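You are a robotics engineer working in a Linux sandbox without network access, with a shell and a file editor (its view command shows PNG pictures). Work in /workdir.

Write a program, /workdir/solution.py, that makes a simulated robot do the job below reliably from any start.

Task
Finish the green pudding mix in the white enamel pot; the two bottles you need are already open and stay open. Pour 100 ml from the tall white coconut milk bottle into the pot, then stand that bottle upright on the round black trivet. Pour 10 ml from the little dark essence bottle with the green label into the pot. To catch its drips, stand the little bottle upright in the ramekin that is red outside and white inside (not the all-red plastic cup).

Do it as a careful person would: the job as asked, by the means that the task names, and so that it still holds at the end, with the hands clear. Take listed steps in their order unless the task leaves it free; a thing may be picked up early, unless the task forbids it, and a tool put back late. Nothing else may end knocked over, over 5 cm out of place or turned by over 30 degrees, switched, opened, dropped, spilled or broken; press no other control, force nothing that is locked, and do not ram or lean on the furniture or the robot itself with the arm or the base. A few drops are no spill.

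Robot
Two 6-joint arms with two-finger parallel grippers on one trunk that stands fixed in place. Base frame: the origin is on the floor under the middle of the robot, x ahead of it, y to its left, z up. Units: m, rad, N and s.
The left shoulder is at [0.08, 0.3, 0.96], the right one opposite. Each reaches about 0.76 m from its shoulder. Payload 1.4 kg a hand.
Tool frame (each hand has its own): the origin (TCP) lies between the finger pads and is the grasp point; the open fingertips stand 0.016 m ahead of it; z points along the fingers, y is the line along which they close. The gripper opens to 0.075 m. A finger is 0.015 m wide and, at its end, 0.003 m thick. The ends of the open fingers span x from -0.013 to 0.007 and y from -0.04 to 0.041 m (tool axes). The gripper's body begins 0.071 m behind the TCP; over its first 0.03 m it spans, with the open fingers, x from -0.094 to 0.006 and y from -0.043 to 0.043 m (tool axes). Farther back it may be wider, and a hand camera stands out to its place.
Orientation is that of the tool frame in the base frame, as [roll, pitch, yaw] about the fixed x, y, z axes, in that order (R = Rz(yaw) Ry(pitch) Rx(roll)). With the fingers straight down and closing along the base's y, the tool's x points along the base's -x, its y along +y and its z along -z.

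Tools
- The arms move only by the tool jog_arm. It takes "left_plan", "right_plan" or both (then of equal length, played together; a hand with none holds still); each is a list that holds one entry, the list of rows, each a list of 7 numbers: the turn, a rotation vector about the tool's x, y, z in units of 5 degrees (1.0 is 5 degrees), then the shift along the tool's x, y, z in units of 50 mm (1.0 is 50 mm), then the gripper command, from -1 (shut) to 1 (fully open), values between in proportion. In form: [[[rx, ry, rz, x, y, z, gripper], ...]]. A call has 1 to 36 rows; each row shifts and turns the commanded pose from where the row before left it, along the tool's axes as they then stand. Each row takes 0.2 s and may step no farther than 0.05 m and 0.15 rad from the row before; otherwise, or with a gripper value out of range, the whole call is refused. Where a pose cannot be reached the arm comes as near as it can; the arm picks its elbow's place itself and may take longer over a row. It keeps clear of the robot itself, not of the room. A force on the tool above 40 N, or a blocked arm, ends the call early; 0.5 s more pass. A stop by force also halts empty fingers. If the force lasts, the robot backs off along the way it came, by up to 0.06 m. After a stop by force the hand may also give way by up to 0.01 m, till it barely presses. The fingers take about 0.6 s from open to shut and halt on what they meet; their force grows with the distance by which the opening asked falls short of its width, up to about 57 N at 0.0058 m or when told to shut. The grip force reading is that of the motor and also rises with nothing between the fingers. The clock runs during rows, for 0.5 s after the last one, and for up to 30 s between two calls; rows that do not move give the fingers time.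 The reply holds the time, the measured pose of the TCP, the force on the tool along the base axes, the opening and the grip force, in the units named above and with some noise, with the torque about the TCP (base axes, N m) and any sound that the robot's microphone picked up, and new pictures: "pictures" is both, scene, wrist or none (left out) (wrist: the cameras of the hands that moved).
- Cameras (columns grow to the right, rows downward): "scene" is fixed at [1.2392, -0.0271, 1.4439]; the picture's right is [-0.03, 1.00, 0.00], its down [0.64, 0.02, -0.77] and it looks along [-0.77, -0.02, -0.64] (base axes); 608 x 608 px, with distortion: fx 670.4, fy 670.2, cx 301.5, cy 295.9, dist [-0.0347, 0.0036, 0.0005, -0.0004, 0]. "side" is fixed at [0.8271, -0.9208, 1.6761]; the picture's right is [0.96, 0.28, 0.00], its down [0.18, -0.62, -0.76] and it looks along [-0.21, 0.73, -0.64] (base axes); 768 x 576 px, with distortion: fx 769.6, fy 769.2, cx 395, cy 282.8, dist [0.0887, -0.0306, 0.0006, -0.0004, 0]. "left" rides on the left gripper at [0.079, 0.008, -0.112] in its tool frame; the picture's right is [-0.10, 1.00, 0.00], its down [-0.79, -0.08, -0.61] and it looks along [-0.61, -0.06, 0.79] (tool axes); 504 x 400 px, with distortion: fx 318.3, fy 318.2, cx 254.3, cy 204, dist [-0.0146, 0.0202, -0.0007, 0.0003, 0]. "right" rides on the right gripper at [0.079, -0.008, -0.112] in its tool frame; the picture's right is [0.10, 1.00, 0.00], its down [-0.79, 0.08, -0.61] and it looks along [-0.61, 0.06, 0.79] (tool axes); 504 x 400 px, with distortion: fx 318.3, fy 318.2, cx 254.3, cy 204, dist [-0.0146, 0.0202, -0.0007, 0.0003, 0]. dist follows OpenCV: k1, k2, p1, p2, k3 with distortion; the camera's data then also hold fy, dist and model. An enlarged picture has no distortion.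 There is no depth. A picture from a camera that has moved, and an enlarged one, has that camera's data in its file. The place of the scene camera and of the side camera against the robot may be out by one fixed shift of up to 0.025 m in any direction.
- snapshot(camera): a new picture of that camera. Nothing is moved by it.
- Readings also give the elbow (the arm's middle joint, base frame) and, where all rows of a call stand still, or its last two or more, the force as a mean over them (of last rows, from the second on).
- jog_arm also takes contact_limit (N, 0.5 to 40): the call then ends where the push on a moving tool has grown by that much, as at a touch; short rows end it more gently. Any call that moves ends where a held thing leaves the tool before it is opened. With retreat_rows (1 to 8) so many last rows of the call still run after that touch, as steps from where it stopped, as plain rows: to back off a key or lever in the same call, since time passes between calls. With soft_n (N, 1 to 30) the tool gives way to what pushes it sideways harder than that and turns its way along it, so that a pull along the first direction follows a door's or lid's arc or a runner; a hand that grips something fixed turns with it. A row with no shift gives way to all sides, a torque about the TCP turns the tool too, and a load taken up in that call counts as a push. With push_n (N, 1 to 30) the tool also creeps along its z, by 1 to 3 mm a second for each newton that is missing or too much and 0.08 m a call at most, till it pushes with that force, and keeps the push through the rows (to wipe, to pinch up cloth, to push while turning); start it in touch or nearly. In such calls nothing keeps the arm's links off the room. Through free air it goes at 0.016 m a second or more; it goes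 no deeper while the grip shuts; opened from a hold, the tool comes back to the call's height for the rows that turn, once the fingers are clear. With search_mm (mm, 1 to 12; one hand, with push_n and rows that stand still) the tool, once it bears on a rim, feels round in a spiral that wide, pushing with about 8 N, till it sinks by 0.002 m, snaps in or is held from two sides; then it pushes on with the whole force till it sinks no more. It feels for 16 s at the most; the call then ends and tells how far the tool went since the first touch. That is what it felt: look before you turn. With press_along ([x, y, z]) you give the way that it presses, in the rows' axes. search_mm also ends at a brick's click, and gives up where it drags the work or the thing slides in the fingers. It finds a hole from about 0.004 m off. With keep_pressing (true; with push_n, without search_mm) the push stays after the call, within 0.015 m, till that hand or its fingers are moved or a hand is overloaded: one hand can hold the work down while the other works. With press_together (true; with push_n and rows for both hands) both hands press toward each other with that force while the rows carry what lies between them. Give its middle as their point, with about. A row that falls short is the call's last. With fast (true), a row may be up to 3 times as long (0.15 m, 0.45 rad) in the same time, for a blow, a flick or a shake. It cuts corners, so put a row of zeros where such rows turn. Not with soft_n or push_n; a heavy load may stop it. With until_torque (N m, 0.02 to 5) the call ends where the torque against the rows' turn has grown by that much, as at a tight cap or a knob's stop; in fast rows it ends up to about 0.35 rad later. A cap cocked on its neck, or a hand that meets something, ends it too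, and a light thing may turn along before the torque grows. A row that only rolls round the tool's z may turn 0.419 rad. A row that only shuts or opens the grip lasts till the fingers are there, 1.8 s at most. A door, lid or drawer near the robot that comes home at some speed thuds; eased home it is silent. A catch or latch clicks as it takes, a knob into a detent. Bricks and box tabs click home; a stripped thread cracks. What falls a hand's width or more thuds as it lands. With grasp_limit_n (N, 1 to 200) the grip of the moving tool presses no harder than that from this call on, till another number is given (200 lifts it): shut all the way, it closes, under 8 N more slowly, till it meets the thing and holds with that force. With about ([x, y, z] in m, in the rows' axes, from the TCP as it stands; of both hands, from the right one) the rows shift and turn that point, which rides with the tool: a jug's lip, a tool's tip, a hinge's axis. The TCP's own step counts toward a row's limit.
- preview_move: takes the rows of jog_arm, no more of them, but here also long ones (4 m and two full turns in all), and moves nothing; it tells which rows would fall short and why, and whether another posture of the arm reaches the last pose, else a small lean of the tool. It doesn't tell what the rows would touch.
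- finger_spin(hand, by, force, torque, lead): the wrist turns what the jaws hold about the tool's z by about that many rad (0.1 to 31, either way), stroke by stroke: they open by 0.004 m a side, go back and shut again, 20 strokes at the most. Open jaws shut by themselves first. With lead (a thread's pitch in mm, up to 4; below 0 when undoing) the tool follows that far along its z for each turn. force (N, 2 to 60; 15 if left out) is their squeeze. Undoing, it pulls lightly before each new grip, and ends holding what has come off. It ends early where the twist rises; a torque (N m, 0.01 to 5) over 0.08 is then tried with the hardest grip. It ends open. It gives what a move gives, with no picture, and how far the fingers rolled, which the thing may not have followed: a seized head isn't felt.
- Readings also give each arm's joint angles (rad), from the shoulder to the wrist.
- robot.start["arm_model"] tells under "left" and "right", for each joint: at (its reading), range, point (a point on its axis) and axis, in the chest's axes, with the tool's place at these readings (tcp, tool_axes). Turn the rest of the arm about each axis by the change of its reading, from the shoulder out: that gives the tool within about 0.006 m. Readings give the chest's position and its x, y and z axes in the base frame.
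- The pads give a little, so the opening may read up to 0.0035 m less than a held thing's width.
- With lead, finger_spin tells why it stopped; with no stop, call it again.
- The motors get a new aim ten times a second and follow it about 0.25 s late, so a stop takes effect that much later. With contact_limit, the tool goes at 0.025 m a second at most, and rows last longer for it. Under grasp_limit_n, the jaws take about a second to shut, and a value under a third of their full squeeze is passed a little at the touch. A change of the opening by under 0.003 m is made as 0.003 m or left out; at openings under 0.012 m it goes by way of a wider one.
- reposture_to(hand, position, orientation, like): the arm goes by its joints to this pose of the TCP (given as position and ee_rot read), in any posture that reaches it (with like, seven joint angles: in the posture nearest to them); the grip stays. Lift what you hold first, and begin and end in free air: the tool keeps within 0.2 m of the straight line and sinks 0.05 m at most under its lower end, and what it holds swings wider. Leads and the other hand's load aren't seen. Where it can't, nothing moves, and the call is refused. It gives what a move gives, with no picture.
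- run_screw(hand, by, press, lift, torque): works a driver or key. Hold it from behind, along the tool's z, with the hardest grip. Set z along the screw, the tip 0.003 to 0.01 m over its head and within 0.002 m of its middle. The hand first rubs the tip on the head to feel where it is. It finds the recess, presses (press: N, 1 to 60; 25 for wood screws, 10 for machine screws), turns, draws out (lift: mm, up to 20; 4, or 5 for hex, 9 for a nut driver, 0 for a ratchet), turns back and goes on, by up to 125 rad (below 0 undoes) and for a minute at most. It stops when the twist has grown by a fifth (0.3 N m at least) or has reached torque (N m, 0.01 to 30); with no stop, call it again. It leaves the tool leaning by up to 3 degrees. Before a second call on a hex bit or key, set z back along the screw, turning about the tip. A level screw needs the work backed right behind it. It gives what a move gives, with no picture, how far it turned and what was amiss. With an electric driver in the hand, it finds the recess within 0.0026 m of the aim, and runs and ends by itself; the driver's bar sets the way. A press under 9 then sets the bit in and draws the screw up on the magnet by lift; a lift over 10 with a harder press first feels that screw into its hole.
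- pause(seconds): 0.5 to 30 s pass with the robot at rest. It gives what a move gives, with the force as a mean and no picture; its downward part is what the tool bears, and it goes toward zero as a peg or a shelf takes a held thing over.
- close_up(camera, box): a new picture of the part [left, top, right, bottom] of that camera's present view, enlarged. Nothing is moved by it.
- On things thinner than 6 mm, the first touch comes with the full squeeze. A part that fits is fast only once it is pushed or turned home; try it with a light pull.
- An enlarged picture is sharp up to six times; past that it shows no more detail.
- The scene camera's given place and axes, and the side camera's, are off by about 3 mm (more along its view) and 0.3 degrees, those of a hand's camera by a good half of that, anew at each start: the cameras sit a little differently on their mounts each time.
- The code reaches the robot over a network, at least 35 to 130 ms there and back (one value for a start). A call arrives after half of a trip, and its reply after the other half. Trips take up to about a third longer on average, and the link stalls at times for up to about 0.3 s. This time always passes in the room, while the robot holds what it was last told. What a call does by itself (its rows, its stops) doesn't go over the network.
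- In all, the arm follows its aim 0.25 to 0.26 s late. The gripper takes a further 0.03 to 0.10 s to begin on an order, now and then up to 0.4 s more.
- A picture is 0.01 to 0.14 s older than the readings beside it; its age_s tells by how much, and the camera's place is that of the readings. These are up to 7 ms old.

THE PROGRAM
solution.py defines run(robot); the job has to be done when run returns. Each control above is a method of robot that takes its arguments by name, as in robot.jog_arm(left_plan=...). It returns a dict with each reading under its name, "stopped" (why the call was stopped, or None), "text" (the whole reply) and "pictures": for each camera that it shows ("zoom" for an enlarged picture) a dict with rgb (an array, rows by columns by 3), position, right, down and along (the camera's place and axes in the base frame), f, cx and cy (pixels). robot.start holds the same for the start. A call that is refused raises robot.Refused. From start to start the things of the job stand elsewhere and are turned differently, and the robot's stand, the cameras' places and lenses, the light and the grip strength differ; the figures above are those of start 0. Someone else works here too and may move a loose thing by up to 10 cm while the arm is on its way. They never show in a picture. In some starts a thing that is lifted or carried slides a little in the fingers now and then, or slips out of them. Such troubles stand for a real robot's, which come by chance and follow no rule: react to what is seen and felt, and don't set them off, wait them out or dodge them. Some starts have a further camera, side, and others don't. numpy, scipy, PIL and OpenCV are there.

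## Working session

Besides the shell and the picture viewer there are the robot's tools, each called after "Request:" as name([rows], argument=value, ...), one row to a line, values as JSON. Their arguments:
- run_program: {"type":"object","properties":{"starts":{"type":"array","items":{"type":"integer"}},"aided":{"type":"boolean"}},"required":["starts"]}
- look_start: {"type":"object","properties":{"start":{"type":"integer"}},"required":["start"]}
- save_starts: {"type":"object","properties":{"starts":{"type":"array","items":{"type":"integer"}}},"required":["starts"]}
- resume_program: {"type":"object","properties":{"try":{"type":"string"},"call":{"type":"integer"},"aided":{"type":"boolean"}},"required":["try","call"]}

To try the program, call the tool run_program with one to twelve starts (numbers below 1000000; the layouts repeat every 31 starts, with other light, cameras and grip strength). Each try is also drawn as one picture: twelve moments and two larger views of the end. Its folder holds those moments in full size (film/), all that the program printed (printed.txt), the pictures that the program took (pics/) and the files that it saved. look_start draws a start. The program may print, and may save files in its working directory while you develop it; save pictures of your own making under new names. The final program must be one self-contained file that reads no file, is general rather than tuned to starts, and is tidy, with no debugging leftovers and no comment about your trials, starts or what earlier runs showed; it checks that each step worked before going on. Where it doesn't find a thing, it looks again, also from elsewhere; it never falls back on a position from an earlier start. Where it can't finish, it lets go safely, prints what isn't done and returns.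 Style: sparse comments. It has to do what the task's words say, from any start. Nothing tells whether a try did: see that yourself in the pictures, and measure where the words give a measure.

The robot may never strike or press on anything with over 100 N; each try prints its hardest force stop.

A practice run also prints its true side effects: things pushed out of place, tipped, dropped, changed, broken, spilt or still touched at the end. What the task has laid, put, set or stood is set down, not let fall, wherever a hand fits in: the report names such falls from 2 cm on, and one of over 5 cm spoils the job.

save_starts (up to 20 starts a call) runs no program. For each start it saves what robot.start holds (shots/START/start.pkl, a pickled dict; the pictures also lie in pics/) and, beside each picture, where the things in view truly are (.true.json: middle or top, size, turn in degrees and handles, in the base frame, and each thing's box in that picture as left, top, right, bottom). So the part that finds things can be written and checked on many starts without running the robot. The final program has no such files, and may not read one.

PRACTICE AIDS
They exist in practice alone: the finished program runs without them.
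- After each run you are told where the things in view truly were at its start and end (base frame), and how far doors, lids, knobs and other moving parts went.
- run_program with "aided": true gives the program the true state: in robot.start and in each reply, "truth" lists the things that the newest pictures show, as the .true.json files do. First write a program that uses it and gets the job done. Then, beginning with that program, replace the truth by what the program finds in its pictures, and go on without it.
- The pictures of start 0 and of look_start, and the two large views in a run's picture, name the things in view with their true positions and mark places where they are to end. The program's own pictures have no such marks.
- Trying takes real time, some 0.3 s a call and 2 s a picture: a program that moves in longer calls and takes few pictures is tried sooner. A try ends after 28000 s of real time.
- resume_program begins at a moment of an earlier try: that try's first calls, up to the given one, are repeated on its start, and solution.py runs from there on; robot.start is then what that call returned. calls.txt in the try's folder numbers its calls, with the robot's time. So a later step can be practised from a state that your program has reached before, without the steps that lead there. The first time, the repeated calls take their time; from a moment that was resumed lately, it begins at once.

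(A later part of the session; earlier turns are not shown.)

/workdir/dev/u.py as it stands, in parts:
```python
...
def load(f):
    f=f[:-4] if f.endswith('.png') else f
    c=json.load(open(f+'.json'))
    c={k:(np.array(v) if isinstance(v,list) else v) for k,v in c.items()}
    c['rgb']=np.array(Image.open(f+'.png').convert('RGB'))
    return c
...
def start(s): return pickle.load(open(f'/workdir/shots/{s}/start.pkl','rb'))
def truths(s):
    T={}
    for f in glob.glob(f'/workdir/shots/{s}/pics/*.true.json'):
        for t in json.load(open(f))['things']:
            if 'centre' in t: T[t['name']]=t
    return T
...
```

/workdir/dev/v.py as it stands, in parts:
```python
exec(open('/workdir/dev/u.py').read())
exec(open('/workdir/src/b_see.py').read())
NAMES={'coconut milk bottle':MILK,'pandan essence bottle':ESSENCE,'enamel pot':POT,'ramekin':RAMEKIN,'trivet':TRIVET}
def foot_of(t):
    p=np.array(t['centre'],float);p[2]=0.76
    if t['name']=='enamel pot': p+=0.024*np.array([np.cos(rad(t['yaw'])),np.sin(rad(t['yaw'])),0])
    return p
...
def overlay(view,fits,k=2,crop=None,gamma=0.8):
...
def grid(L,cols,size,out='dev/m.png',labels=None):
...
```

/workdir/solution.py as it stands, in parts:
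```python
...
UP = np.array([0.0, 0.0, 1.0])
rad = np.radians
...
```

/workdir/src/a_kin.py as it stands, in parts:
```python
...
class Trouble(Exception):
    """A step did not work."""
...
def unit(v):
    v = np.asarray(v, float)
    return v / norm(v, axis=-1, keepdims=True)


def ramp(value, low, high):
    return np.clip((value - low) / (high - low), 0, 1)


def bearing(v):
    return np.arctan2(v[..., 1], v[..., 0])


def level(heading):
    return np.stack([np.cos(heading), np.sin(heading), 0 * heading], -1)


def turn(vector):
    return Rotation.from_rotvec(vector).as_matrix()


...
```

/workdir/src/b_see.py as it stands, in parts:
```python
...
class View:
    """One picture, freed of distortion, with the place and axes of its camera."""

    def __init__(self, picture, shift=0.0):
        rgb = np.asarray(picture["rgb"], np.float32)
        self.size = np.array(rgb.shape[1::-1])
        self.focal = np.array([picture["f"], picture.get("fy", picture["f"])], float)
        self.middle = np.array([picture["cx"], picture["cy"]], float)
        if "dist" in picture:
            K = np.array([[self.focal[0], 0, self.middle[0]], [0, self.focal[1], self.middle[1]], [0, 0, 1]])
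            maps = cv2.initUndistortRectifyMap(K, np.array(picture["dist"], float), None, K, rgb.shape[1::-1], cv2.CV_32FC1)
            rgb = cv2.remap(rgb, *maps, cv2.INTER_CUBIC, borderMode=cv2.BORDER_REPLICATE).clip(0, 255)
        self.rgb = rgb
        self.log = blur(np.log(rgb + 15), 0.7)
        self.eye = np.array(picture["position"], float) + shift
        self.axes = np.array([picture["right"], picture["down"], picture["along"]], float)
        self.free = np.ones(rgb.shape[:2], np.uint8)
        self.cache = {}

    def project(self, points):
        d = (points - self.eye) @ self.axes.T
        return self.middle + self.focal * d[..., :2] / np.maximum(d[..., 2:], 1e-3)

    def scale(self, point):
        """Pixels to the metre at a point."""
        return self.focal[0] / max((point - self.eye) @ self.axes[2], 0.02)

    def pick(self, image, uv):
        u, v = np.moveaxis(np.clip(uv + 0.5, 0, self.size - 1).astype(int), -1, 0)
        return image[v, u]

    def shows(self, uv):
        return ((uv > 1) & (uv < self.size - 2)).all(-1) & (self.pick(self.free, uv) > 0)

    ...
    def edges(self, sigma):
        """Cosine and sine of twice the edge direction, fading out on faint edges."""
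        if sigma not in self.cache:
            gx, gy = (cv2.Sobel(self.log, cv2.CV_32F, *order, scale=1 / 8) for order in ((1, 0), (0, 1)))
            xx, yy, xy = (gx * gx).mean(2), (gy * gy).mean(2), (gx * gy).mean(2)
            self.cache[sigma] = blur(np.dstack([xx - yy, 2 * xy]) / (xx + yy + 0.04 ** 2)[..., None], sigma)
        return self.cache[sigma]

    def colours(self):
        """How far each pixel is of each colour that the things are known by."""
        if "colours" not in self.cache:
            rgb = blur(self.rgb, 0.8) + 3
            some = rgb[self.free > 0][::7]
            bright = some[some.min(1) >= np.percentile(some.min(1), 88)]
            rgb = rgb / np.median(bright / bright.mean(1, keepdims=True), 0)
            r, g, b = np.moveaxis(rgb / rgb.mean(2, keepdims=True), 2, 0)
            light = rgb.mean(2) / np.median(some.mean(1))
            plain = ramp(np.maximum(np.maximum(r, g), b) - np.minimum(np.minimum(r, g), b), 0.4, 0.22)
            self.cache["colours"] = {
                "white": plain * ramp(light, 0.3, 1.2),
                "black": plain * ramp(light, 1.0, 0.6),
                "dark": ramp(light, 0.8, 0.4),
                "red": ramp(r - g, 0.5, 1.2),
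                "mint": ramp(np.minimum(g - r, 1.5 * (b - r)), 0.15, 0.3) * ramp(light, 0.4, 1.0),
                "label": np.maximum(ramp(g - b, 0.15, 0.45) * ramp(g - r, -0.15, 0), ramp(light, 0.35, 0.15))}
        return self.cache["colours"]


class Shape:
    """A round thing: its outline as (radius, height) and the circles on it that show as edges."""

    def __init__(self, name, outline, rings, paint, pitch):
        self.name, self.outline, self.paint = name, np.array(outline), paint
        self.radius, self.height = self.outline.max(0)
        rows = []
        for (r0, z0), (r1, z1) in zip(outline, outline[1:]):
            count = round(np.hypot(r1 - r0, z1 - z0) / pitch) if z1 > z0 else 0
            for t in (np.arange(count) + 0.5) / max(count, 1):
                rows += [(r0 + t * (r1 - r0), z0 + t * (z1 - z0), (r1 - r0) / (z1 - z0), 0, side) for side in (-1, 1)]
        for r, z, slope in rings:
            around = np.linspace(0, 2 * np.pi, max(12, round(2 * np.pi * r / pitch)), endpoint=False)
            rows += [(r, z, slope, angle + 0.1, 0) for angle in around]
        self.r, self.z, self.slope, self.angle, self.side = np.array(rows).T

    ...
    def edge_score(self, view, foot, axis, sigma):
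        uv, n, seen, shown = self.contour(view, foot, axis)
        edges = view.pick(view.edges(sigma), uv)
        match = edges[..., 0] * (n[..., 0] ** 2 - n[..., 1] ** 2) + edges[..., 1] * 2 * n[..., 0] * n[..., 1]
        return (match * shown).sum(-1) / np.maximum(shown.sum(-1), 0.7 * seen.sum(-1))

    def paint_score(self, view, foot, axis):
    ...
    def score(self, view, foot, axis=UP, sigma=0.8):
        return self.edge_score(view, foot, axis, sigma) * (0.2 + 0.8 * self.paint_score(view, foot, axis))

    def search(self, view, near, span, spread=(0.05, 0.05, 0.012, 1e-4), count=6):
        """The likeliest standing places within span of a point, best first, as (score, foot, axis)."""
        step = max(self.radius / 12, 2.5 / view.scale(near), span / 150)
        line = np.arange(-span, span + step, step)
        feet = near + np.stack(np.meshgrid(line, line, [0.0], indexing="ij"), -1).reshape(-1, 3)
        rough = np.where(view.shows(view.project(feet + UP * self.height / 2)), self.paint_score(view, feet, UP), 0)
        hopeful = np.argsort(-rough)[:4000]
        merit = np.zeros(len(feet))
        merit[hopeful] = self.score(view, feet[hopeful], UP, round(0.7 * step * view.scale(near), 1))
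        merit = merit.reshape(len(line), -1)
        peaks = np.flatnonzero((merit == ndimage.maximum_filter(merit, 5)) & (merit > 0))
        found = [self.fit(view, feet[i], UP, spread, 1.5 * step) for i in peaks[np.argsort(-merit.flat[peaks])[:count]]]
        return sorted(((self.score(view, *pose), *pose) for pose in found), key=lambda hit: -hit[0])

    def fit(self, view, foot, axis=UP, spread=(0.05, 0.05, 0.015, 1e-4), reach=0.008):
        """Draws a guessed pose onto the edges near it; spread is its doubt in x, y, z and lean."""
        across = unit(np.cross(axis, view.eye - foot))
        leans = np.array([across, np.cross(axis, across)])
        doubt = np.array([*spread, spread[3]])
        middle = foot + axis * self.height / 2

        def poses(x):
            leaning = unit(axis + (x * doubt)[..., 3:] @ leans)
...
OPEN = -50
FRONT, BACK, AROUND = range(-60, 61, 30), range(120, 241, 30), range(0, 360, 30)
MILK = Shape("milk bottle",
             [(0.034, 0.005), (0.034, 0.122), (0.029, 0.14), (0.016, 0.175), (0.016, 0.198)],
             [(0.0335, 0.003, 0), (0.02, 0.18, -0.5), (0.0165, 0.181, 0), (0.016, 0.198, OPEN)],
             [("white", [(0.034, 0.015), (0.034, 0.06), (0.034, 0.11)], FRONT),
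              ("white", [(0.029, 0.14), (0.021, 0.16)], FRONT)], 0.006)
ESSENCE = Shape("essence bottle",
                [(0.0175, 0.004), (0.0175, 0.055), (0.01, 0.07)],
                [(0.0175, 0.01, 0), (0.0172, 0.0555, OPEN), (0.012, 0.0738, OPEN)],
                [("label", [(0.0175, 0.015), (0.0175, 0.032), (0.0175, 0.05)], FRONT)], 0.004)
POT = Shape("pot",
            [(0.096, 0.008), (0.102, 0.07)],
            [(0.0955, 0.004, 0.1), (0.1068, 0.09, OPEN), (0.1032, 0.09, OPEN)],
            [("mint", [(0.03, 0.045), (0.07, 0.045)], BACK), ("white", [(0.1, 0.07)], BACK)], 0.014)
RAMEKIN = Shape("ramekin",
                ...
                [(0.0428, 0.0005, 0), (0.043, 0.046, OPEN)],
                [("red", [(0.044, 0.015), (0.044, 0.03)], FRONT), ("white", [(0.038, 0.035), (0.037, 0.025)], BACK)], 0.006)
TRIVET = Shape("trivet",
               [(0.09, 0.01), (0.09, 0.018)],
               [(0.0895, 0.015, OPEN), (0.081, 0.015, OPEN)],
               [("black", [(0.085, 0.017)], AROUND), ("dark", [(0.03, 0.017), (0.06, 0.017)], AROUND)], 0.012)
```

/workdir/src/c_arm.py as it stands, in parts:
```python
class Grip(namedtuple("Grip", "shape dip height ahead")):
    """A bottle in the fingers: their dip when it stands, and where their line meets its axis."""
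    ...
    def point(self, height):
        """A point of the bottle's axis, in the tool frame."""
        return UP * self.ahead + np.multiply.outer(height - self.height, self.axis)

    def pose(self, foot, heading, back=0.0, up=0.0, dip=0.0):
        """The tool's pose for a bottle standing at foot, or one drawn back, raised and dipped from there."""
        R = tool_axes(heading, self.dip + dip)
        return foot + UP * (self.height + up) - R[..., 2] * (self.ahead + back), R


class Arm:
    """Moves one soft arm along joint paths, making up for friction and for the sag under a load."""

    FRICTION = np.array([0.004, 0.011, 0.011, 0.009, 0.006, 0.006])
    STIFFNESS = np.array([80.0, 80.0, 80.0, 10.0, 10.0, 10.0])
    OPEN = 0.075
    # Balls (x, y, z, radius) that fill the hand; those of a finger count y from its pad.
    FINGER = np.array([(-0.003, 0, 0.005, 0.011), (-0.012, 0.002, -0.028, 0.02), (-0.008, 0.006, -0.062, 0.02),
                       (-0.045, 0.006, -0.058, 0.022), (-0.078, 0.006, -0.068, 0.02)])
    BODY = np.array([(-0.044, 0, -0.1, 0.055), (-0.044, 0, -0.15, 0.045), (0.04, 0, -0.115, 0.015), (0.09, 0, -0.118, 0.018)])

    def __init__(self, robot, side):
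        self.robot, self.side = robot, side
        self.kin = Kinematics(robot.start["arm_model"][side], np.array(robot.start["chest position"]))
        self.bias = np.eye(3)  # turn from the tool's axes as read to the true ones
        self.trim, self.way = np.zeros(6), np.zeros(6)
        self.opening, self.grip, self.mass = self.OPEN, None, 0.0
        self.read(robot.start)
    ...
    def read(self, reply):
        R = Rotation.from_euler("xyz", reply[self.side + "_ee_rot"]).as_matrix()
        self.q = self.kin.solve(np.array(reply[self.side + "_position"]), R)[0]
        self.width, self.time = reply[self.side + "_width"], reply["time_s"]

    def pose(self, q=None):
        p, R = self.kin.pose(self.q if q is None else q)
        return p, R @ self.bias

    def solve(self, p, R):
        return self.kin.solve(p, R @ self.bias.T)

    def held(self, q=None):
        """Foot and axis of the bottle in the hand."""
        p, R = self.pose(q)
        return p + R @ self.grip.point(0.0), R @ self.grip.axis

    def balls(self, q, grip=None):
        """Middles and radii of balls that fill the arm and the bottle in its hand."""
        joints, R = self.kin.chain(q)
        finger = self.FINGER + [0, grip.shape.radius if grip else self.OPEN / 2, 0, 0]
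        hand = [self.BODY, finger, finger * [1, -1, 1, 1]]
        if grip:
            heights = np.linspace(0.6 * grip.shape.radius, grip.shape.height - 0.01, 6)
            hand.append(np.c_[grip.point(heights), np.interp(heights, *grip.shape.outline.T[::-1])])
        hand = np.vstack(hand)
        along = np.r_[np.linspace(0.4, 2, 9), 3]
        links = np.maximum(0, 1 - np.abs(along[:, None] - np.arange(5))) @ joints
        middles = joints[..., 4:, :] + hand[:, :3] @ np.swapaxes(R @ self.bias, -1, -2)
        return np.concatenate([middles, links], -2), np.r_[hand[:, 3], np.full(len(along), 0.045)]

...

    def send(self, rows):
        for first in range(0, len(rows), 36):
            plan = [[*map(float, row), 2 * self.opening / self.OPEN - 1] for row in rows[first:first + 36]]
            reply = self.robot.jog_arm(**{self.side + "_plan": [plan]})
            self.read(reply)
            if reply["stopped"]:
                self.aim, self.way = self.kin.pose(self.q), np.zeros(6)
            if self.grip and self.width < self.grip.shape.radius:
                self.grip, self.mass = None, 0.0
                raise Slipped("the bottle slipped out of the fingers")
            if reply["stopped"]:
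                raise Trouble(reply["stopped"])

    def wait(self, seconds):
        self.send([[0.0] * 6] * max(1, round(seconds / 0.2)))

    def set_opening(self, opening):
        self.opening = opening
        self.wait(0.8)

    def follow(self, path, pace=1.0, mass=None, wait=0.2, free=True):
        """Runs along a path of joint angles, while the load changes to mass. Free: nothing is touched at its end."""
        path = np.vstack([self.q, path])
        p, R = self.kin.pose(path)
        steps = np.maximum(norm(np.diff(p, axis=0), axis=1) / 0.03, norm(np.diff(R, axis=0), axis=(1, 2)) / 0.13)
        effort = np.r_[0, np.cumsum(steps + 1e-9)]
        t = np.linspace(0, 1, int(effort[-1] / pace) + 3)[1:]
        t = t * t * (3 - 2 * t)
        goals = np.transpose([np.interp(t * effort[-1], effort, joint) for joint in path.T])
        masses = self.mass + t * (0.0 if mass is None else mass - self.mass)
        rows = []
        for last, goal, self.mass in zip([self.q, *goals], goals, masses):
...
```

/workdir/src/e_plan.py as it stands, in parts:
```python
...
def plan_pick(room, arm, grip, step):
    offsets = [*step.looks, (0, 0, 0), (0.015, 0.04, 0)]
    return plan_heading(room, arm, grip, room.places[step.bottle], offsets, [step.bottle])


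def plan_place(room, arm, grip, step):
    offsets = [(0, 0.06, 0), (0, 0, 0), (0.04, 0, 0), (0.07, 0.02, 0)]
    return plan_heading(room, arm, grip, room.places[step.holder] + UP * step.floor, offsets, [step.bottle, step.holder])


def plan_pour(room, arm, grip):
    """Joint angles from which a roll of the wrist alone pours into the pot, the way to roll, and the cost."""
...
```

```bash
cd /workdir && python - <<'E'
s=open('src/b_see.py').read()
s=s.replace('''    def __init__(self, picture, shift=0.0):
        rgb = np.asarray(picture["rgb"], np.float32)
        self.size = np.array(rgb.shape[1::-1])
''','''    def __init__(self, picture, shift=0.0, shrink=1.0):
        rgb = np.asarray(picture["rgb"], np.float32)
''')
s=s.replace('''        self.rgb = rgb
''','''        if shrink < 1:
            rgb = cv2.resize(rgb, None, fx=shrink, fy=shrink, interpolation=cv2.INTER_AREA)
            self.focal, self.middle = self.focal * shrink, (self.middle + 0.5) * shrink - 0.5
        self.rgb, self.size = rgb, np.array(rgb.shape[1::-1])
''')
s=s.replace('''    def pick(self, image, uv):''','''    def hide_balls(self, middles, radii):
        for middle, radius in zip(middles, radii):
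            if (middle - self.eye) @ self.axes[2] > 2 * radius:
                cv2.circle(self.free, self.project(middle).astype(int).tolist(), int(radius * self.scale(middle)), 0, -1)

    def hide_hull(self, points):
        cv2.fillConvexPoly(self.free, cv2.convexHull(self.project(points).astype(np.int32)), 0)

    def pick(self, image, uv):''')
s=s.replace('''        rows = []
        for (r0, z0)''','''        heights = np.linspace(0.6 * self.radius, self.height - 0.01, 6)
        self.balls = heights, np.interp(heights, *self.outline.T[::-1])
        rows = []
        for (r0, z0)''')
open('src/b_see.py','w').write(s)
s=open('src/c_arm.py').read()
s=s.replace('''            heights = np.linspace(0.6 * grip.shape.radius, grip.shape.height - 0.01, 6)
            hand.append(np.c_[grip.point(heights), np.interp(heights, *grip.shape.outline.T[::-1])])
''','''            hand.append(np.c_[grip.point(grip.shape.balls[0]), grip.shape.balls[1]])
''')
open('src/c_arm.py','w').write(s)
E
cat > src/d_room.py <<'E'


class Room:
    """Where the things stand, and what the cameras show of them."""

    BEAM = np.array([0.17, 0.42, 0.86])  # front, end and top of the beam that bears the arms

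    def __init__(self, robot, arms):
        self.robot, self.arms = robot, arms
        self.cameras = {name: View(picture) for name, picture in robot.start["pictures"].items() if name in ("scene", "side")}
        self.places, self.handle = {}, None

    def clearance(self, arm, q, grip=None, skip=()):
        """The least gap between the arm, with what it holds, and the table, the beam and the things."""
        middles, radii = arm.balls(q, grip)
        x, y, z = np.moveaxis(middles, -1, 0)
        blocks = [(np.maximum(x - self.BEAM[0], np.abs(y) - self.BEAM[1]), z - self.BEAM[2])]
        posts = [(foot, shape.radius, shape.height) for shape, foot in self.places.items() if shape not in skip]
        if POT in self.places:
            posts.append((self.places[POT], 0.107, 0.092))
        if self.handle is not None:
            posts.append((self.places[POT] + 0.115 * level(self.handle), 0.042, 0.088))
        blocks += [(np.hypot(x - foot[0], y - foot[1]) - radius, z - foot[2] - height) for foot, radius, height in posts]
        gap = z - TABLE
        for beside, above in blocks:
            outside = np.hypot(np.maximum(beside, 0), np.maximum(above, 0))
            gap = np.minimum(gap, outside + np.minimum(np.maximum(beside, above), 0))
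        return (gap - radii).min(-1)

    def hidden_level(self, arm, q, grip):
        """The share of the cameras' view of the level in the pot that the arm would take."""
        middles, radii = arm.balls(q, grip)
        seen, whole = 0.0, 1e-9
        for view in self.cameras.values():
            points = wall(self.places[POT], view, rad(np.arange(-50, 51, 10)), np.array([0.046]))[0]
            rays = unit(view.eye - points)
            worth = view.shows(view.project(points)) * (view.scale(points[5]) * norm(rays[5, :2])) ** 2
            off = middles[..., None, :] - points
            miss = np.sqrt(np.maximum((off * off).sum(-1) - (off * rays).sum(-1) ** 2, 0)) - radii[:, None]
            seen, whole = seen + ramp(miss.min(-2), 0, 0.02) @ worth, whole + worth.sum()
        return 1 - seen / whole


def wall(pot, view, angles, heights):
    """Points [height, angle] of the pot's inner wall, on the side that faces away from the camera."""
    around = level(bearing(pot - view.eye) + angles)
    return pot + (0.0928 + 0.085 * heights)[:, None, None] * around + heights[:, None, None] * UP
E
cat > dev/w.py <<'E'
exec(open('/workdir/dev/v.py').read())
for f in sorted(glob.glob('/workdir/src/[c-z]_*.py')): exec(open(f).read())
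import time
class FakeRobot:
    def __init__(s,st): s.start=st
def setup(s):
    rb=FakeRobot(start(s));arms=[Arm(rb,'left'),Arm(rb,'right')];room=Room(rb,arms)
    T=truths(s)
    for o in (s+31,s-31):
        if os.path.exists(f'/workdir/shots/{o}') and o>=0: T={**truths(o),**T}
    room.places={NAMES[n]:foot_of(t) for n,t in T.items() if n in NAMES}
    room.handle=np.array(rad(T['enamel pot']['yaw'])+np.pi)
    return arms,room,T
E
cat > dev/t.py <<'E'
exec(open('/workdir/dev/w.py').read())
class M: radius=0.104;height=0.071
for s in range(31):
    arms,room,T=setup(s);t0=time.time()
    if TRIVET not in room.places: print(s,'no trivet');continue
    out=f'{s:2d}'
    for step in STEPS:
        res=[]
        for arm in arms:
            arm.mass=0
            best=None
            for dip in step.dips:
                g=Grip(step.bottle,dip,step.height,step.ahead)
                a=plan_pick(room,arm,g,step);b=plan_place(room,arm,g,step)
                c=a[1]+b[1]+abs(dip-step.dips[0])
                if best is None or c<best[0]: best=(c,g,a,b)
            c,g,a,b=best
            q,way,pc=plan_pour(room,arm,g)
            mg=9
            if 'fluted pudding mould' in T:
                r2=Room.__new__(Room);r2.places={M:foot_of(T['fluted pudding mould'])};r2.handle=None;r2.BEAM=np.array([-9,0,0])
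                TB=TABLE;TABLE=0
                mg=min(r2.clearance(arm,arm.solve(*g.pose(room.places[step.bottle],a[0],*o))[0]) for o in step.looks+[(0,0,0)]);TABLE=TB
            res.append((c+pc,f'{arm.side[0]} dip{np.degrees(g.dip):.0f} pick {a[1]:.2f} ({np.degrees(a[0]-bearing(room.places[step.bottle]-arm.kin.base)):.0f}) place {b[1]:.2f} pour {pc:.2f} hid {room.hidden_level(arm,q,g):.2f} mould {mg:.3f}'))
        res.sort();out+=' | '+res[0][1]+f' alt {res[1][0]:.1f}'
        room.places[step.bottle]=room.places[step.holder]+UP*step.floor
    print(out,f'{time.time()-t0:.1f}s')
E
python dev/t.py
```

```text
 0 | r dip15 pick 0.00 (0) place 0.00 pour 0.44 hid 0.36 mould 0.359 alt 302.0 | l dip36 pick 0.07 (-12) place 0.00 pour 0.22 hid 0.20 mould 0.013 alt 0.5 0.3s
 1 | r dip15 pick 0.00 (0) place 0.00 pour 0.39 hid 0.21 mould 0.404 alt 176.6 | r dip36 pick 0.05 (0) place 0.00 pour 0.36 hid 0.29 mould 0.069 alt 0.7 0.3s
 2 | r dip15 pick 0.24 (0) place 0.00 pour 0.59 hid 0.42 mould 0.398 alt 160.2 | l dip36 pick 0.06 (-8) place 0.00 pour 0.26 hid 0.23 mould 0.134 alt 0.7 0.3s
 3 | r dip15 pick 0.05 (-16) place 0.00 pour 0.26 hid 0.03 mould 0.358 alt 32.8 | l dip36 pick 0.05 (0) place 0.02 pour 0.21 hid 0.19 mould 0.090 alt 0.7 0.3s
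 4 | r dip15 pick 0.04 (16) place 0.00 pour 1.24 hid 0.25 mould 0.299 alt 118.4 | l dip36 pick 0.05 (0) place 0.00 pour 0.22 hid 0.23 mould 0.117 alt 1.5 0.3s
 5 | r dip15 pick 0.18 (0) place 0.00 pour 0.36 hid 0.17 mould 0.404 alt 1.1 | l dip36 pick 0.17 (-28) place 0.00 pour 0.26 hid 0.16 mould 0.051 alt 0.6 0.3s
 6 | r dip15 pick 0.00 (0) place 0.00 pour 0.40 hid 0.00 mould 0.393 alt 309.1 | l dip36 pick 0.10 (-16) place 0.00 pour 0.21 hid 0.26 mould 0.070 alt 0.5 0.3s
 7 | r dip15 pick 0.00 (0) place 0.00 pour 0.30 hid 0.15 mould 0.429 alt 0.6 | l dip40 pick 0.00 (0) place 0.05 pour 0.34 hid 0.21 mould 0.098 alt 7.3 0.3s
 8 | r dip20 pick 0.00 (0) place 0.00 pour 0.51 hid 0.46 mould 0.396 alt 28.4 | l dip36 pick 0.09 (-16) place 0.00 pour 0.25 hid 0.28 mould 0.069 alt 0.8 0.3s
 9 | r dip15 pick 0.00 (0) place 0.00 pour 0.37 hid 0.00 mould 0.402 alt 248.8 | l dip36 pick 0.05 (0) place 0.00 pour 0.18 hid 0.11 mould 0.106 alt 0.5 0.3s
10 | r dip10 pick 0.05 (0) place 0.00 pour 0.93 hid 0.19 mould 0.395 alt 691.5 | l dip36 pick 0.05 (0) place 0.00 pour 0.19 hid 0.14 mould 0.115 alt 1.4 0.3s
11 | r dip15 pick 0.18 (0) place 0.00 pour 2.14 hid 0.11 mould 0.377 alt 411.6 | l dip36 pick 0.05 (0) place 0.00 pour 0.41 hid 0.55 mould 0.118 alt 2.6 0.3s
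12 | r dip20 pick 0.00 (0) place 0.00 pour 0.33 hid 0.08 mould 0.396 alt 28.4 | l dip36 pick 0.09 (-12) place 0.06 pour 0.22 hid 0.25 mould 0.021 alt 0.7 0.3s
13 | r dip10 pick 0.13 (-8) place 0.00 pour 1.40 hid 0.09 mould 0.368 alt 661.8 | l dip36 pick 0.05 (0) place 0.00 pour 0.33 hid 0.46 mould 0.115 alt 2.3 0.3s
14 | r dip15 pick 0.01 (-8) place 0.00 pour 0.40 hid 0.00 mould 0.375 alt 190.0 | l dip36 pick 0.07 (-12) place 0.00 pour 0.21 hid 0.25 mould 0.041 alt 0.5 0.3s
15 | r dip15 pick 0.22 (0) place 0.00 pour 1.29 hid 0.34 mould 0.398 alt 160.1 | l dip36 pick 0.05 (0) place 0.04 pour 0.17 hid 0.05 mould 0.076 alt 1.6 0.3s
16 | r dip15 pick 0.00 (0) place 0.00 pour 0.25 hid 0.00 mould 0.342 alt 161.1 | l dip36 pick 0.09 (-16) place 0.00 pour 0.17 hid 0.01 mould 0.091 alt 0.4 0.3s
17 | l dip15 pick 0.10 (24) place 0.00 pour 0.22 hid 0.00 mould 0.212 alt 0.4 | l dip36 pick 0.05 (0) place 0.02 pour 0.18 hid 0.01 mould 0.098 alt 0.5 0.3s
18 | r dip20 pick 0.00 (0) place 0.00 pour 0.29 hid 0.00 mould 0.396 alt 34.7 | l dip36 pick 0.07 (-12) place 0.10 pour 0.17 hid 0.01 mould 0.076 alt 0.4 0.3s
19 | r dip15 pick 0.04 (16) place 0.00 pour 0.30 hid 0.22 mould 0.435 alt 0.5 | l dip36 pick 0.05 (0) place 0.00 pour 0.36 hid 0.38 mould 0.154 alt 23.8 0.3s
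20 | l dip10 pick 0.07 (-12) place 0.00 pour 0.24 hid 0.18 mould 0.199 alt 1.1 | l dip36 pick 0.14 (-20) place 0.00 pour 0.28 hid 0.32 mould 0.105 alt 1.2 0.3s
21 | r dip20 pick 0.00 (0) place 0.00 pour 0.27 hid 0.00 mould 0.396 alt 40.9 | l dip40 pick 0.32 (28) place 0.00 pour 0.21 hid 0.12 mould 0.196 alt 0.8 0.3s
22 | r dip15 pick 0.04 (-16) place 0.00 pour 0.44 hid 0.08 mould 0.351 alt 303.1 | l dip36 pick 0.17 (-28) place 0.00 pour 0.18 hid 0.13 mould 0.003 alt 0.5 0.3s
23 no trivet
24 | l dip15 pick 0.01 (8) place 0.00 pour 0.25 hid 0.15 mould 0.184 alt 0.5 | r dip36 pick 0.05 (0) place 0.72 pour 0.46 hid 0.39 mould 0.182 alt 1.4 0.3s
25 | r dip15 pick 0.00 (0) place 0.00 pour 0.29 hid 0.15 mould 0.402 alt 0.8 | r dip36 pick 0.09 (16) place 0.00 pour 0.37 hid 0.40 mould 0.174 alt 0.7 0.3s
26 | r dip15 pick 0.18 (0) place 0.00 pour 0.41 hid 0.26 mould 0.385 alt 343.5 | l dip36 pick 0.05 (0) place 0.00 pour 0.46 hid 0.67 mould 0.139 alt 0.6 0.3s
27 no trivet
28 | l dip15 pick 0.08 (0) place 0.00 pour 0.22 hid 0.00 mould 0.182 alt 0.4 | l dip36 pick 0.12 (-20) place 0.00 pour 0.17 hid 0.06 mould 0.097 alt 0.4 0.3s
29 | r dip15 pick 0.00 (0) place 0.00 pour 0.31 hid 0.25 mould 9.000 alt 0.4 | l dip36 pick 0.09 (-16) place 0.00 pour 0.49 hid 0.35 mould 9.000 alt 205.3 0.3s
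30 | r dip15 pick 0.02 (-12) place 0.00 pour 0.26 hid 0.00 mould 0.366 alt 29.1 | l dip36 pick 0.17 (-28) place 0.00 pour 0.20 hid 0.20 mould 0.010 alt 0.4 0.3s
```

```bash
cd /workdir && cat > dev/t.py <<'E'
exec(open('/workdir/dev/w.py').read())
for s in (0,2,4,10,11,13,15):
    arms,room,T=setup(s);arm=arms[1];pot=room.places[POT]
    print(s,'dist',norm((pot-arm.kin.base)[:2]).round(3),'milk',norm((room.places[MILK]-arm.kin.base)[:2]).round(3),norm((room.places[MILK]-arms[0].kin.base)[:2]).round(3))
    for dip,h in((15,.115),(10,.115),(5,.115),(15,.1)):
        g=Grip(MILK,rad(dip),h,0.003);arm.grip=g
        q,way,c=plan_pour(room,arm,g)
        q2=q.copy();q2[5]+=way*rad(25)
        f,a=arm.held(q2);m=f+a*0.198
        print('  ',dip,h,'cost %.2f'%c,'way',way,'q',q.round(2),'mouth',(m-pot).round(3),'off %.3f'%norm((m-pot)[:2]),'axis',a.round(2),'gap %.3f'%room.clearance(arm,q,g,[MILK]))
E
python dev/t.py
```

```text
0 dist 0.779 milk 0.671 0.77
   15 0.115 cost 0.44 way -1.0 q [ 0.54  1.32  0.63 -0.2   2.02 -1.03] mouth [-0.024 -0.023  0.198] off 0.034 axis [-0.34  0.94  0.07] gap 0.034
   10 0.115 cost 0.38 way 1.0 q [ 0.57  1.37  0.63 -0.43  1.43  1.07] mouth [-0.032  0.015  0.211] off 0.035 axis [ 0.51 -0.86  0.06] gap 0.033
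   5 0.115 cost 0.36 way 1.0 q [ 0.59  1.37  0.64 -0.46  1.48  1.08] mouth [-0.03   0.023  0.206] off 0.038 axis [ 0.56 -0.83  0.05] gap 0.032
   15 0.1 cost 0.41 way -1.0 q [ 0.49  1.31  0.63 -0.14  1.92 -1.04] mouth [-0.019 -0.032  0.19 ] off 0.037 axis [-0.37  0.92  0.07] gap 0.033
2 dist 0.786 milk 0.736 0.786
   15 0.115 cost 0.59 way -1.0 q [ 0.55  1.38  0.63 -0.45  1.64 -1.06] mouth [-0.011 -0.046  0.203] off 0.047 axis [-0.67  0.74  0.07] gap 0.036
   10 0.115 cost 0.48 way 1.0 q [ 0.7   1.31  0.63 -0.26  1.52  1.09] mouth [-0.043  0.006  0.208] off 0.043 axis [ 0.55 -0.83  0.06] gap 0.033
   5 0.115 cost 0.41 way 1.0 q [ 0.72  1.36  0.64 -0.4   1.6   1.08] mouth [-0.037  0.011  0.205] off 0.039 axis [ 0.57 -0.82  0.05] gap 0.032
   15 0.1 cost 0.49 way 1.0 q [ 0.69  1.37  0.63 -0.4   1.38  1.07] mouth [-0.045  0.004  0.203] off 0.045 axis [ 0.58 -0.81  0.07] gap 0.033
4 dist 0.816 milk 0.672 0.651
   15 0.115 cost 1.24 way -1.0 q [ 0.57  1.39  0.61 -0.38  1.81 -1.07] mouth [-0.045 -0.046  0.19 ] off 0.064 axis [-0.56  0.83  0.07] gap 0.030
   10 0.115 cost 0.91 way -1.0 q [ 0.56  1.35  0.62 -0.32  1.76 -1.07] mouth [-0.041 -0.042  0.2  ] off 0.058 axis [-0.51  0.86  0.06] gap 0.041
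   5 0.115 cost 0.65 way 1.0 q [ 0.57  1.39  0.64 -0.49  1.17  1.09] mouth [-0.052 -0.015  0.206] off 0.054 axis [ 0.77 -0.63  0.05] gap 0.039
   15 0.1 cost 1.14 way 1.0 q [ 0.6   1.39  0.61 -0.39  1.19  1.06] mouth [-0.061 -0.021  0.193] off 0.065 axis [ 0.66 -0.75  0.07] gap 0.029
10 dist 0.816 milk 0.736 0.786
   15 0.115 cost 1.36 way 1.0 q [ 0.6   1.39  0.59 -0.35  1.21  1.06] mouth [-0.067 -0.014  0.192] off 0.068 axis [ 0.65 -0.76  0.07] gap 0.025
   10 0.115 cost 0.93 way 1.0 q [ 0.61  1.35  0.63 -0.38  1.32  1.07] mouth [-0.057 -0.017  0.209] off 0.060 axis [ 0.63 -0.77  0.06] gap 0.033
   5 0.115 cost 0.64 way 1.0 q [ 0.57  1.38  0.62 -0.41  1.14  1.07] mouth [-0.053 -0.014  0.199] off 0.055 axis [ 0.79 -0.61  0.05] gap 0.035
   15 0.1 cost 1.15 way 1.0 q [ 0.58  1.39  0.61 -0.37  1.11  1.05] mouth [-0.061 -0.023  0.193] off 0.065 axis [ 0.71 -0.7   0.07] gap 0.033
11 dist 0.827 milk 0.736 0.808
   15 0.115 cost 2.14 way -1.0 q [ 0.53  1.39  0.58 -0.38  1.94 -1.06] mouth [-0.054 -0.055  0.205] off 0.077 axis [-0.4   0.91  0.07] gap 0.045
   10 0.115 cost 1.36 way -1.0 q [ 0.52  1.39  0.62 -0.38  1.83 -1.07] mouth [-0.052 -0.045  0.19 ] off 0.068 axis [-0.42  0.91  0.06] gap 0.031
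   5 0.115 cost 1.00 way -1.0 q [ 0.53  1.35  0.63 -0.37  1.89 -1.07] mouth [-0.048 -0.04   0.206] off 0.062 axis [-0.29  0.96  0.05] gap 0.047
   15 0.1 cost 1.93 way 1.0 q [ 0.51  1.39  0.6  -0.38  1.12  1.06] mouth [-0.065 -0.035  0.196] off 0.074 axis [ 0.64 -0.76  0.07] gap 0.031
13 dist 0.828 milk 0.759 0.834
   15 0.115 cost 2.17 way -1.0 q [ 0.51  1.36  0.61 -0.36  1.87 -1.06] mouth [-0.053 -0.057  0.208] off 0.078 axis [-0.45  0.89  0.07] gap 0.048
   10 0.115 cost 1.40 way -1.0 q [ 0.54  1.42  0.6  -0.45  1.96 -1.07] mouth [-0.053 -0.045  0.189] off 0.069 axis [-0.32  0.94  0.06] gap 0.028
   5 0.115 cost 1.00 way -1.0 q [ 0.55  1.35  0.63 -0.34  1.93 -1.06] mouth [-0.05  -0.038  0.198] off 0.063 axis [-0.27  0.96  0.05] gap 0.039
   15 0.1 cost 1.99 way 1.0 q [ 0.51  1.38  0.6  -0.34  1.12  1.05] mouth [-0.065 -0.035  0.2  ] off 0.074 axis [ 0.64 -0.76  0.07] gap 0.034
15 dist 0.816 milk 0.736 0.786
   15 0.115 cost 1.29 way -1.0 q [ 0.59  1.38  0.61 -0.33  1.85 -1.06] mouth [-0.049 -0.041  0.188] off 0.064 axis [-0.53  0.85  0.07] gap 0.029
   10 0.115 cost 0.93 way 1.0 q [ 0.56  1.38  0.6  -0.3   1.1   1.04] mouth [-0.059 -0.019  0.188] off 0.062 axis [ 0.76 -0.65  0.06] gap 0.028
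   5 0.115 cost 0.67 way 1.0 q [ 0.59  1.33  0.63 -0.3   1.3   1.06] mouth [-0.045 -0.023  0.207] off 0.051 axis [ 0.7  -0.71  0.05] gap 0.030
   15 0.1 cost 1.13 way 1.0 q [ 0.59  1.39  0.61 -0.39  1.17  1.06] mouth [-0.06  -0.023  0.194] off 0.065 axis [ 0.67 -0.74  0.07] gap 0.030
```

```bash
cd /workdir && python - <<'E'
s=open('src/b_see.py').read()
s=s.replace('''                "mint":''','''                "pink": ramp(r - g, 0.15, 0.3) * ramp(b - g, -0.05, 0.03) * ramp(light, 0.5, 1.1),
                "mint":''')
s+='''MOULD = Shape("mould",
              [(0.08, 0.005), (0.1, 0.065), (0.104, 0.071)],
              [(0.102, 0.071, OPEN)],
              [("pink", [(0.09, 0.06), (0.08, 0.04)], BACK), ("pink", [(0.1, 0.069), (0.095, 0.06)], FRONT)], 0.012)
'''
open('src/b_see.py','w').write(s)
E
cat > dev/t.py <<'E'
exec(open('/workdir/dev/v.py').read())
old=pickle.load(open('dev/fits.pkl','rb'))
L=[];lab=[];R=[]
for s in range(0,40):
    st=start(s);T=truths(s)
    if 'fluted pudding mould' not in T: continue
    for c in('scene','side'):
        if c not in st['pictures']: continue
        v=View(st['pictures'][c]);f=foot_of(T['fluted pudding mould'])
        hits=MOULD.search(v,np.array([.5,.15,TABLE]),.5,count=4)
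        tr=[h for h in hits if norm((h[1]-f)[:2])<0.05];fa=[h for h in hits if norm((h[1]-f)[:2])>0.08]
        R.append((tr[0][0] if tr else 0,fa[0][0] if fa else 0,v.shows(v.project(f+UP*.05))))
        if len(L)<18 and hits: L.append(overlay(v,[(MOULD,*hits[0][1:])],crop=20));lab.append(f'{s}{c} {hits[0][0]:.2f} {norm((hits[0][1]-f)[:2]):.3f}')
R=np.array(R);print(np.sort(R[R[:,2]>0,0]).round(2),np.sort(R[:,1]).round(2)[-20:])
grid(L,6,250,labels=lab)
E
python dev/t.py
```

```text
[0.08 0.18 0.18 0.18 0.24 0.26 0.27 0.27 0.28 0.3  0.3  0.31 0.31 0.32 0.35 0.35 0.35 0.36 0.38 0.38 0.39 0.39 0.4  0.41 0.41 0.41 0.42 0.42 0.42
 0.43 0.43 0.43 0.43 0.44 0.44 0.44 0.44 0.44 0.45 0.45 0.45 0.47 0.47 0.48 0.48 0.49 0.49 0.5  0.5  0.5  0.51 0.52 0.52 0.52 0.55 0.56 0.56 0.56
 0.57 0.57 0.58 0.58 0.61 0.62 0.63 0.63 0.65 0.67 0.72 0.73 0.77 0.77 0.83] [0.14 0.14 0.15 0.15 0.15 0.15 0.17 0.17 0.19 0.19 0.19 0.2  0.2  0.2  0.21 0.21 0.21 0.21 0.22 0.23]
```

View /workdir/dev/m.png

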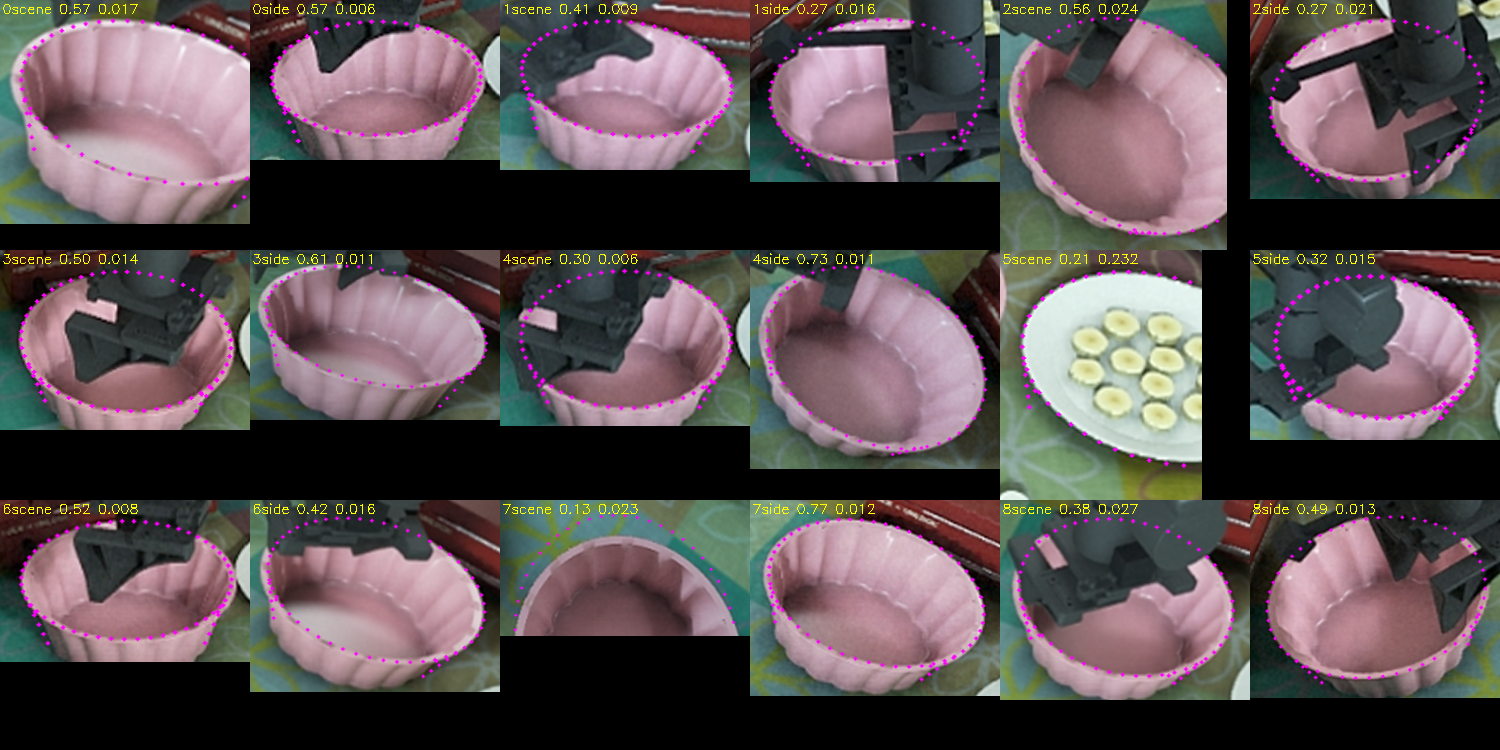

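```bash
cd /workdir && python - <<'E'
s=open('src/b_see.py').read()
s=s.replace('''    def __init__(self, name, outline, rings, paint, pitch):
        self.name, self.outline, self.paint = name, np.array(outline), paint
''','''    def __init__(self, name, outline, rings, paint, pitch, sure):
        self.name, self.outline, self.paint, self.sure = name, np.array(outline), paint, sure
''')
s=s.replace('''that show as edges."""''','''that show as edges.

    Paint gives colours with the spots that have them; sure is the score from which it counts as seen.
    """''')
a=s.index('    def search(');b=s.index('    def fit(')
s=s[:a]+'''    def search(self, view, near, span, rise=0.0, spread=(0.05, 0.05, 0.004, 1e-4), count=5):
        """The likeliest standing places within span of a point and rise of its height, as (score, foot, axis)."""
        step = max(self.radius / 12, 2.5 / view.scale(near), span / 150, (span * span * rise / 8000) ** (1 / 3))
        lines = [step * np.arange(-round(half / step), round(half / step) + 1) for half in (span, span, rise)]
        grid = np.stack(np.meshgrid(*lines, indexing="ij"), -1)
        feet = near + grid.reshape(-1, 3)
        rough = np.where(view.shows(view.project(feet + UP * self.height / 2), False), self.paint_score(view, feet, UP), 0)
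        hopeful = np.argsort(-rough)[:5000]
        merit = np.zeros(grid.shape[:3])
        merit.flat[hopeful] = self.score(view, feet[hopeful], UP, round(0.7 * step * view.scale(near), 1))
        peaks = np.flatnonzero((merit == ndimage.maximum_filter(merit, 5)) & (merit > 0))
        found = [self.fit(view, feet[i], UP, spread, 1.5 * step + spread[3] * self.height / 3)
                 for i in peaks[np.argsort(-merit.flat[peaks])[:count]]]
        return sorted(((self.score(view, *pose), *pose) for pose in found), key=lambda hit: -hit[0])

'''+s[b:]
s=s.replace('''    def shows(self, uv):
        return ((uv > 1) & (uv < self.size - 2)).all(-1) & (self.pick(self.free, uv) > 0)''','''    def shows(self, uv, unhidden=True):
        return ((uv > 1) & (uv < self.size - 2)).all(-1) & (self.pick(self.free, uv) >= unhidden)''')
s=s.replace('0.7 * seen.sum(-1)','0.6 * seen.sum(-1)')
s=s.replace('FRONT)], 0.006)','FRONT)], 0.006, 0.42)').replace('FRONT)], 0.004)','FRONT)], 0.004, 0.3)').replace('BACK)], 0.014)','BACK)], 0.014, 0.33)').replace('BACK)], 0.006)','BACK)], 0.006, 0.36)').replace('AROUND)], 0.012)','AROUND)], 0.012, 0.3)').replace('FRONT)], 0.012)','FRONT)], 0.012, 0.27)')
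s=s.replace('''[(0.08, 0.005), (0.1, 0.065), (0.104, 0.071)],
              [(0.102, 0.071, OPEN)],''','''[(0.078, 0.005), (0.097, 0.065), (0.104, 0.071)],
              [(0.102, 0.071, OPEN)],''')
s=s.replace('some = rgb[self.free > 0][::7]','some = rgb[(self.free > 0) | (self.free.mean() < 0.1)][::7]')
open('src/b_see.py','w').write(s)

s=open('src/c_arm.py').read()
s=s.replace('(0.09, 0, -0.118, 0.018)','(0.086, 0, -0.12, 0.015)')
s=s.replace('''    def send(self, rows):''','''    def send(self, rows, **options):''').replace('''[plan]})''','''[plan]}, **options)''')
s=s.replace('''                raise Trouble(reply["stopped"])
''','''                raise Trouble(reply["stopped"])
        return reply

    def look(self):
        """What the hand's camera shows, with the gripper blanked out."""
        picture = self.send([[0.0] * 6], pictures="wrist")["pictures"][self.side]
        return self.mounted(View(picture))

    def mounted(self, view):
        p, R = self.pose()
        fix = R @ self.kin.pose(self.q)[1].T
        view.eye, view.axes = p + fix @ (view.eye - p), view.axes @ fix.T
        pad = self.width / 2 - 0.001
        finger = np.array([(0.008, pad, 0.018), (-0.014, pad, 0.018), (0.008, pad + 0.006, 0.018), (-0.094, pad, -0.05),
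                           (0.008, pad, -0.07), (0.008, pad + 0.028, -0.06)])
        body = np.array([(x, y, z) for x in (-0.094, 0.008) for y in (-0.06, 0.06) for z in (-0.1, -0.064)])
        for part in (finger, finger * [1, -1, 1], body):
            view.hide_hull(p + part @ R.T)
        return view
''')
open('src/c_arm.py','w').write(s)
E
cat > dev/t.py <<'E'
exec(open('/workdir/dev/w.py').read())
F=['004_start0/pics/002_right','004_start0/pics/003_right','004_start0/pics/004_right','004_start0/pics/007_right','005_start0/pics/010_right','007_start14/pics/007_left','007_start14/pics/010_left','007_start14/pics/012_left']
L=[]
def posed(s,side,c,width):
    st=start(s);arm=Arm(FakeRobot(st),side);p,R=arm.pose();c0=st['pictures'][side]
    A0=np.array([c0['right'],c0['down'],c0['along']]);A=np.array([c['right'],c['down'],c['along']])
    R1=A.T@A0@R;p1=c['position']-R1@R.T@(c0['position']-p);arm.q=arm.kin.solve(p1,R1)[0];arm.width=width
    return arm
rng=np.random.default_rng(0)
for i,f in enumerate(F):
    s=int(f.split('start')[1].split('/')[0]);side=f.split('_')[-1];c=load('runs/'+f);sh=MILK if i<5 else ESSENCE
    arm=posed(s,side,c,{4:.065,7:.034}.get(i,.075));v=arm.mounted(View(c));f0=feet(s)[sh]
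    if i in(4,7):
        p,R=arm.pose();f0=p-UP*(.11 if i==4 else .043)
    t0=time.time();hits=sh.search(v,f0,.06,.03,(.03,.03,.02,.08))
    print(f,[(round(h[0],2),(h[1]-f0).round(3)) for h in hits[:3]],hits[0][2].round(3),'%.2f'%(time.time()-t0))
    v.rgb[v.free==0]+=(40,0,0);v.rgb=v.rgb.clip(0,255)
    L.append(overlay(v,[(sh,*hits[0][1:])],k=1))
    p,R=arm.pose();ref=R.T@(hits[0][1]+hits[0][2]*sh.height/2-p);o=[]
    for k in range(6):
        arm.bias=turn(rng.normal(0,.05,3));v=arm.mounted(View(c));h=sh.search(v,f0+rng.normal(0,.012,3)*[1,1,.2],.06,.03,(.03,.03,.02,.08))[0]
        p,R=arm.pose();o.append('%.2f/%.1f'%(h[0],1000*norm(R.T@(h[1]+h[2]*sh.height/2-p)-ref)))
    print('    ',o)
Image.fromarray(np.vstack([np.hstack(L[:4]),np.hstack(L[4:])])).save('dev/m.png')
E
python dev/t.py
```

```text
004_start0/pics/002_right [(np.float64(0.52), array([0.001, 0.003, 0.01 ])), (np.float64(0.52), array([0.001, 0.003, 0.01 ])), (np.float64(0.37), array([0.048, 0.026, 0.006]))] [-0.004  0.01   1.   ] 0.37
     ['0.52/0.3', '0.49/2.7', '0.51/0.7', '0.49/4.0', '0.52/0.0', '0.52/1.3']
004_start0/pics/003_right [(np.float64(0.33), array([0.052, 0.028, 0.024])), (np.float64(0.32), array([0.017, 0.014, 0.014])), (np.float64(0.26), array([0.023, 0.018, 0.034]))] [-0.005 -0.007  1.   ] 0.36
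     ['0.49/59.2', '0.34/2.5', '0.48/61.3', '0.49/59.9', '0.48/58.2', '0.48/61.2']
004_start0/pics/004_right [(np.float64(0.11), array([ 0.029, -0.05 ,  0.026])), (np.float64(0.11), array([ 0.008, -0.054,  0.024])), (np.float64(0.1), array([ 0.055, -0.043,  0.025]))] [0.008 0.032 0.999] 0.36
     ['0.23/73.9', '0.13/10.5', '0.19/61.3', '0.17/88.3', '0.13/79.5', '0.17/73.9']
004_start0/pics/007_right [(np.float64(0.18), array([ 0.002, -0.056,  0.005])), (np.float64(0.17), array([-0.004, -0.057,  0.02 ])), (np.float64(0.15), array([ 0.036, -0.048,  0.034]))] [-0.014 -0.016  1.   ] 0.30
     ['0.19/13.8', '0.16/33.0', '0.23/71.3', '0.24/71.9', '0.25/79.4', '0.18/46.3']
005_start0/pics/010_right [(np.float64(0.15), array([ 0.074, -0.055,  0.02 ])), (np.float64(0.13), array([ 0.059, -0.049,  0.029])), (np.float64(0.1), array([0.006, 0.001, 0.015]))] [-0.011  0.018  1.   ] 0.31
     ['0.11/59.8', '0.12/20.9', '0.09/94.3', '0.13/12.7', '0.09/87.6', '0.11/57.1']
007_start14/pics/007_left [(np.float64(0.53), array([ 0.002, -0.011,  0.02 ])), (np.float64(0.52), array([ 0.005, -0.013,  0.02 ])), (np.float64(0.36), array([ 0.04 , -0.034,  0.013]))] [-0.007  0.021  1.   ] 0.26
     ['0.52/0.6', '0.52/2.3', '0.53/12.2', '0.52/2.4', '0.50/6.6', '0.52/2.2']
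007_start14/pics/010_left [(np.float64(0.54), array([-0.003, -0.009,  0.017])), (np.float64(0.49), array([-0.005, -0.008,  0.016])), (np.float64(0.41), array([ 0.035, -0.041,  0.029]))] [-0.005 -0.003  1.   ] 0.26
     ['0.54/0.1', '0.54/0.3', '0.53/0.7', '0.51/0.6', '0.53/0.6', '0.55/1.0']
007_start14/pics/012_left [(np.float64(0.44), array([ 0.03 , -0.01 ,  0.006])), (np.float64(0.4), array([ 0.046, -0.021,  0.028])), (np.float64(0.38), array([ 0.054, -0.026,  0.03 ]))] [-0.038 -0.     0.999] 0.30
     ['0.43/0.3', '0.45/0.4', '0.41/18.0', '0.38/19.0', '0.40/37.3', '0.37/19.4']
```

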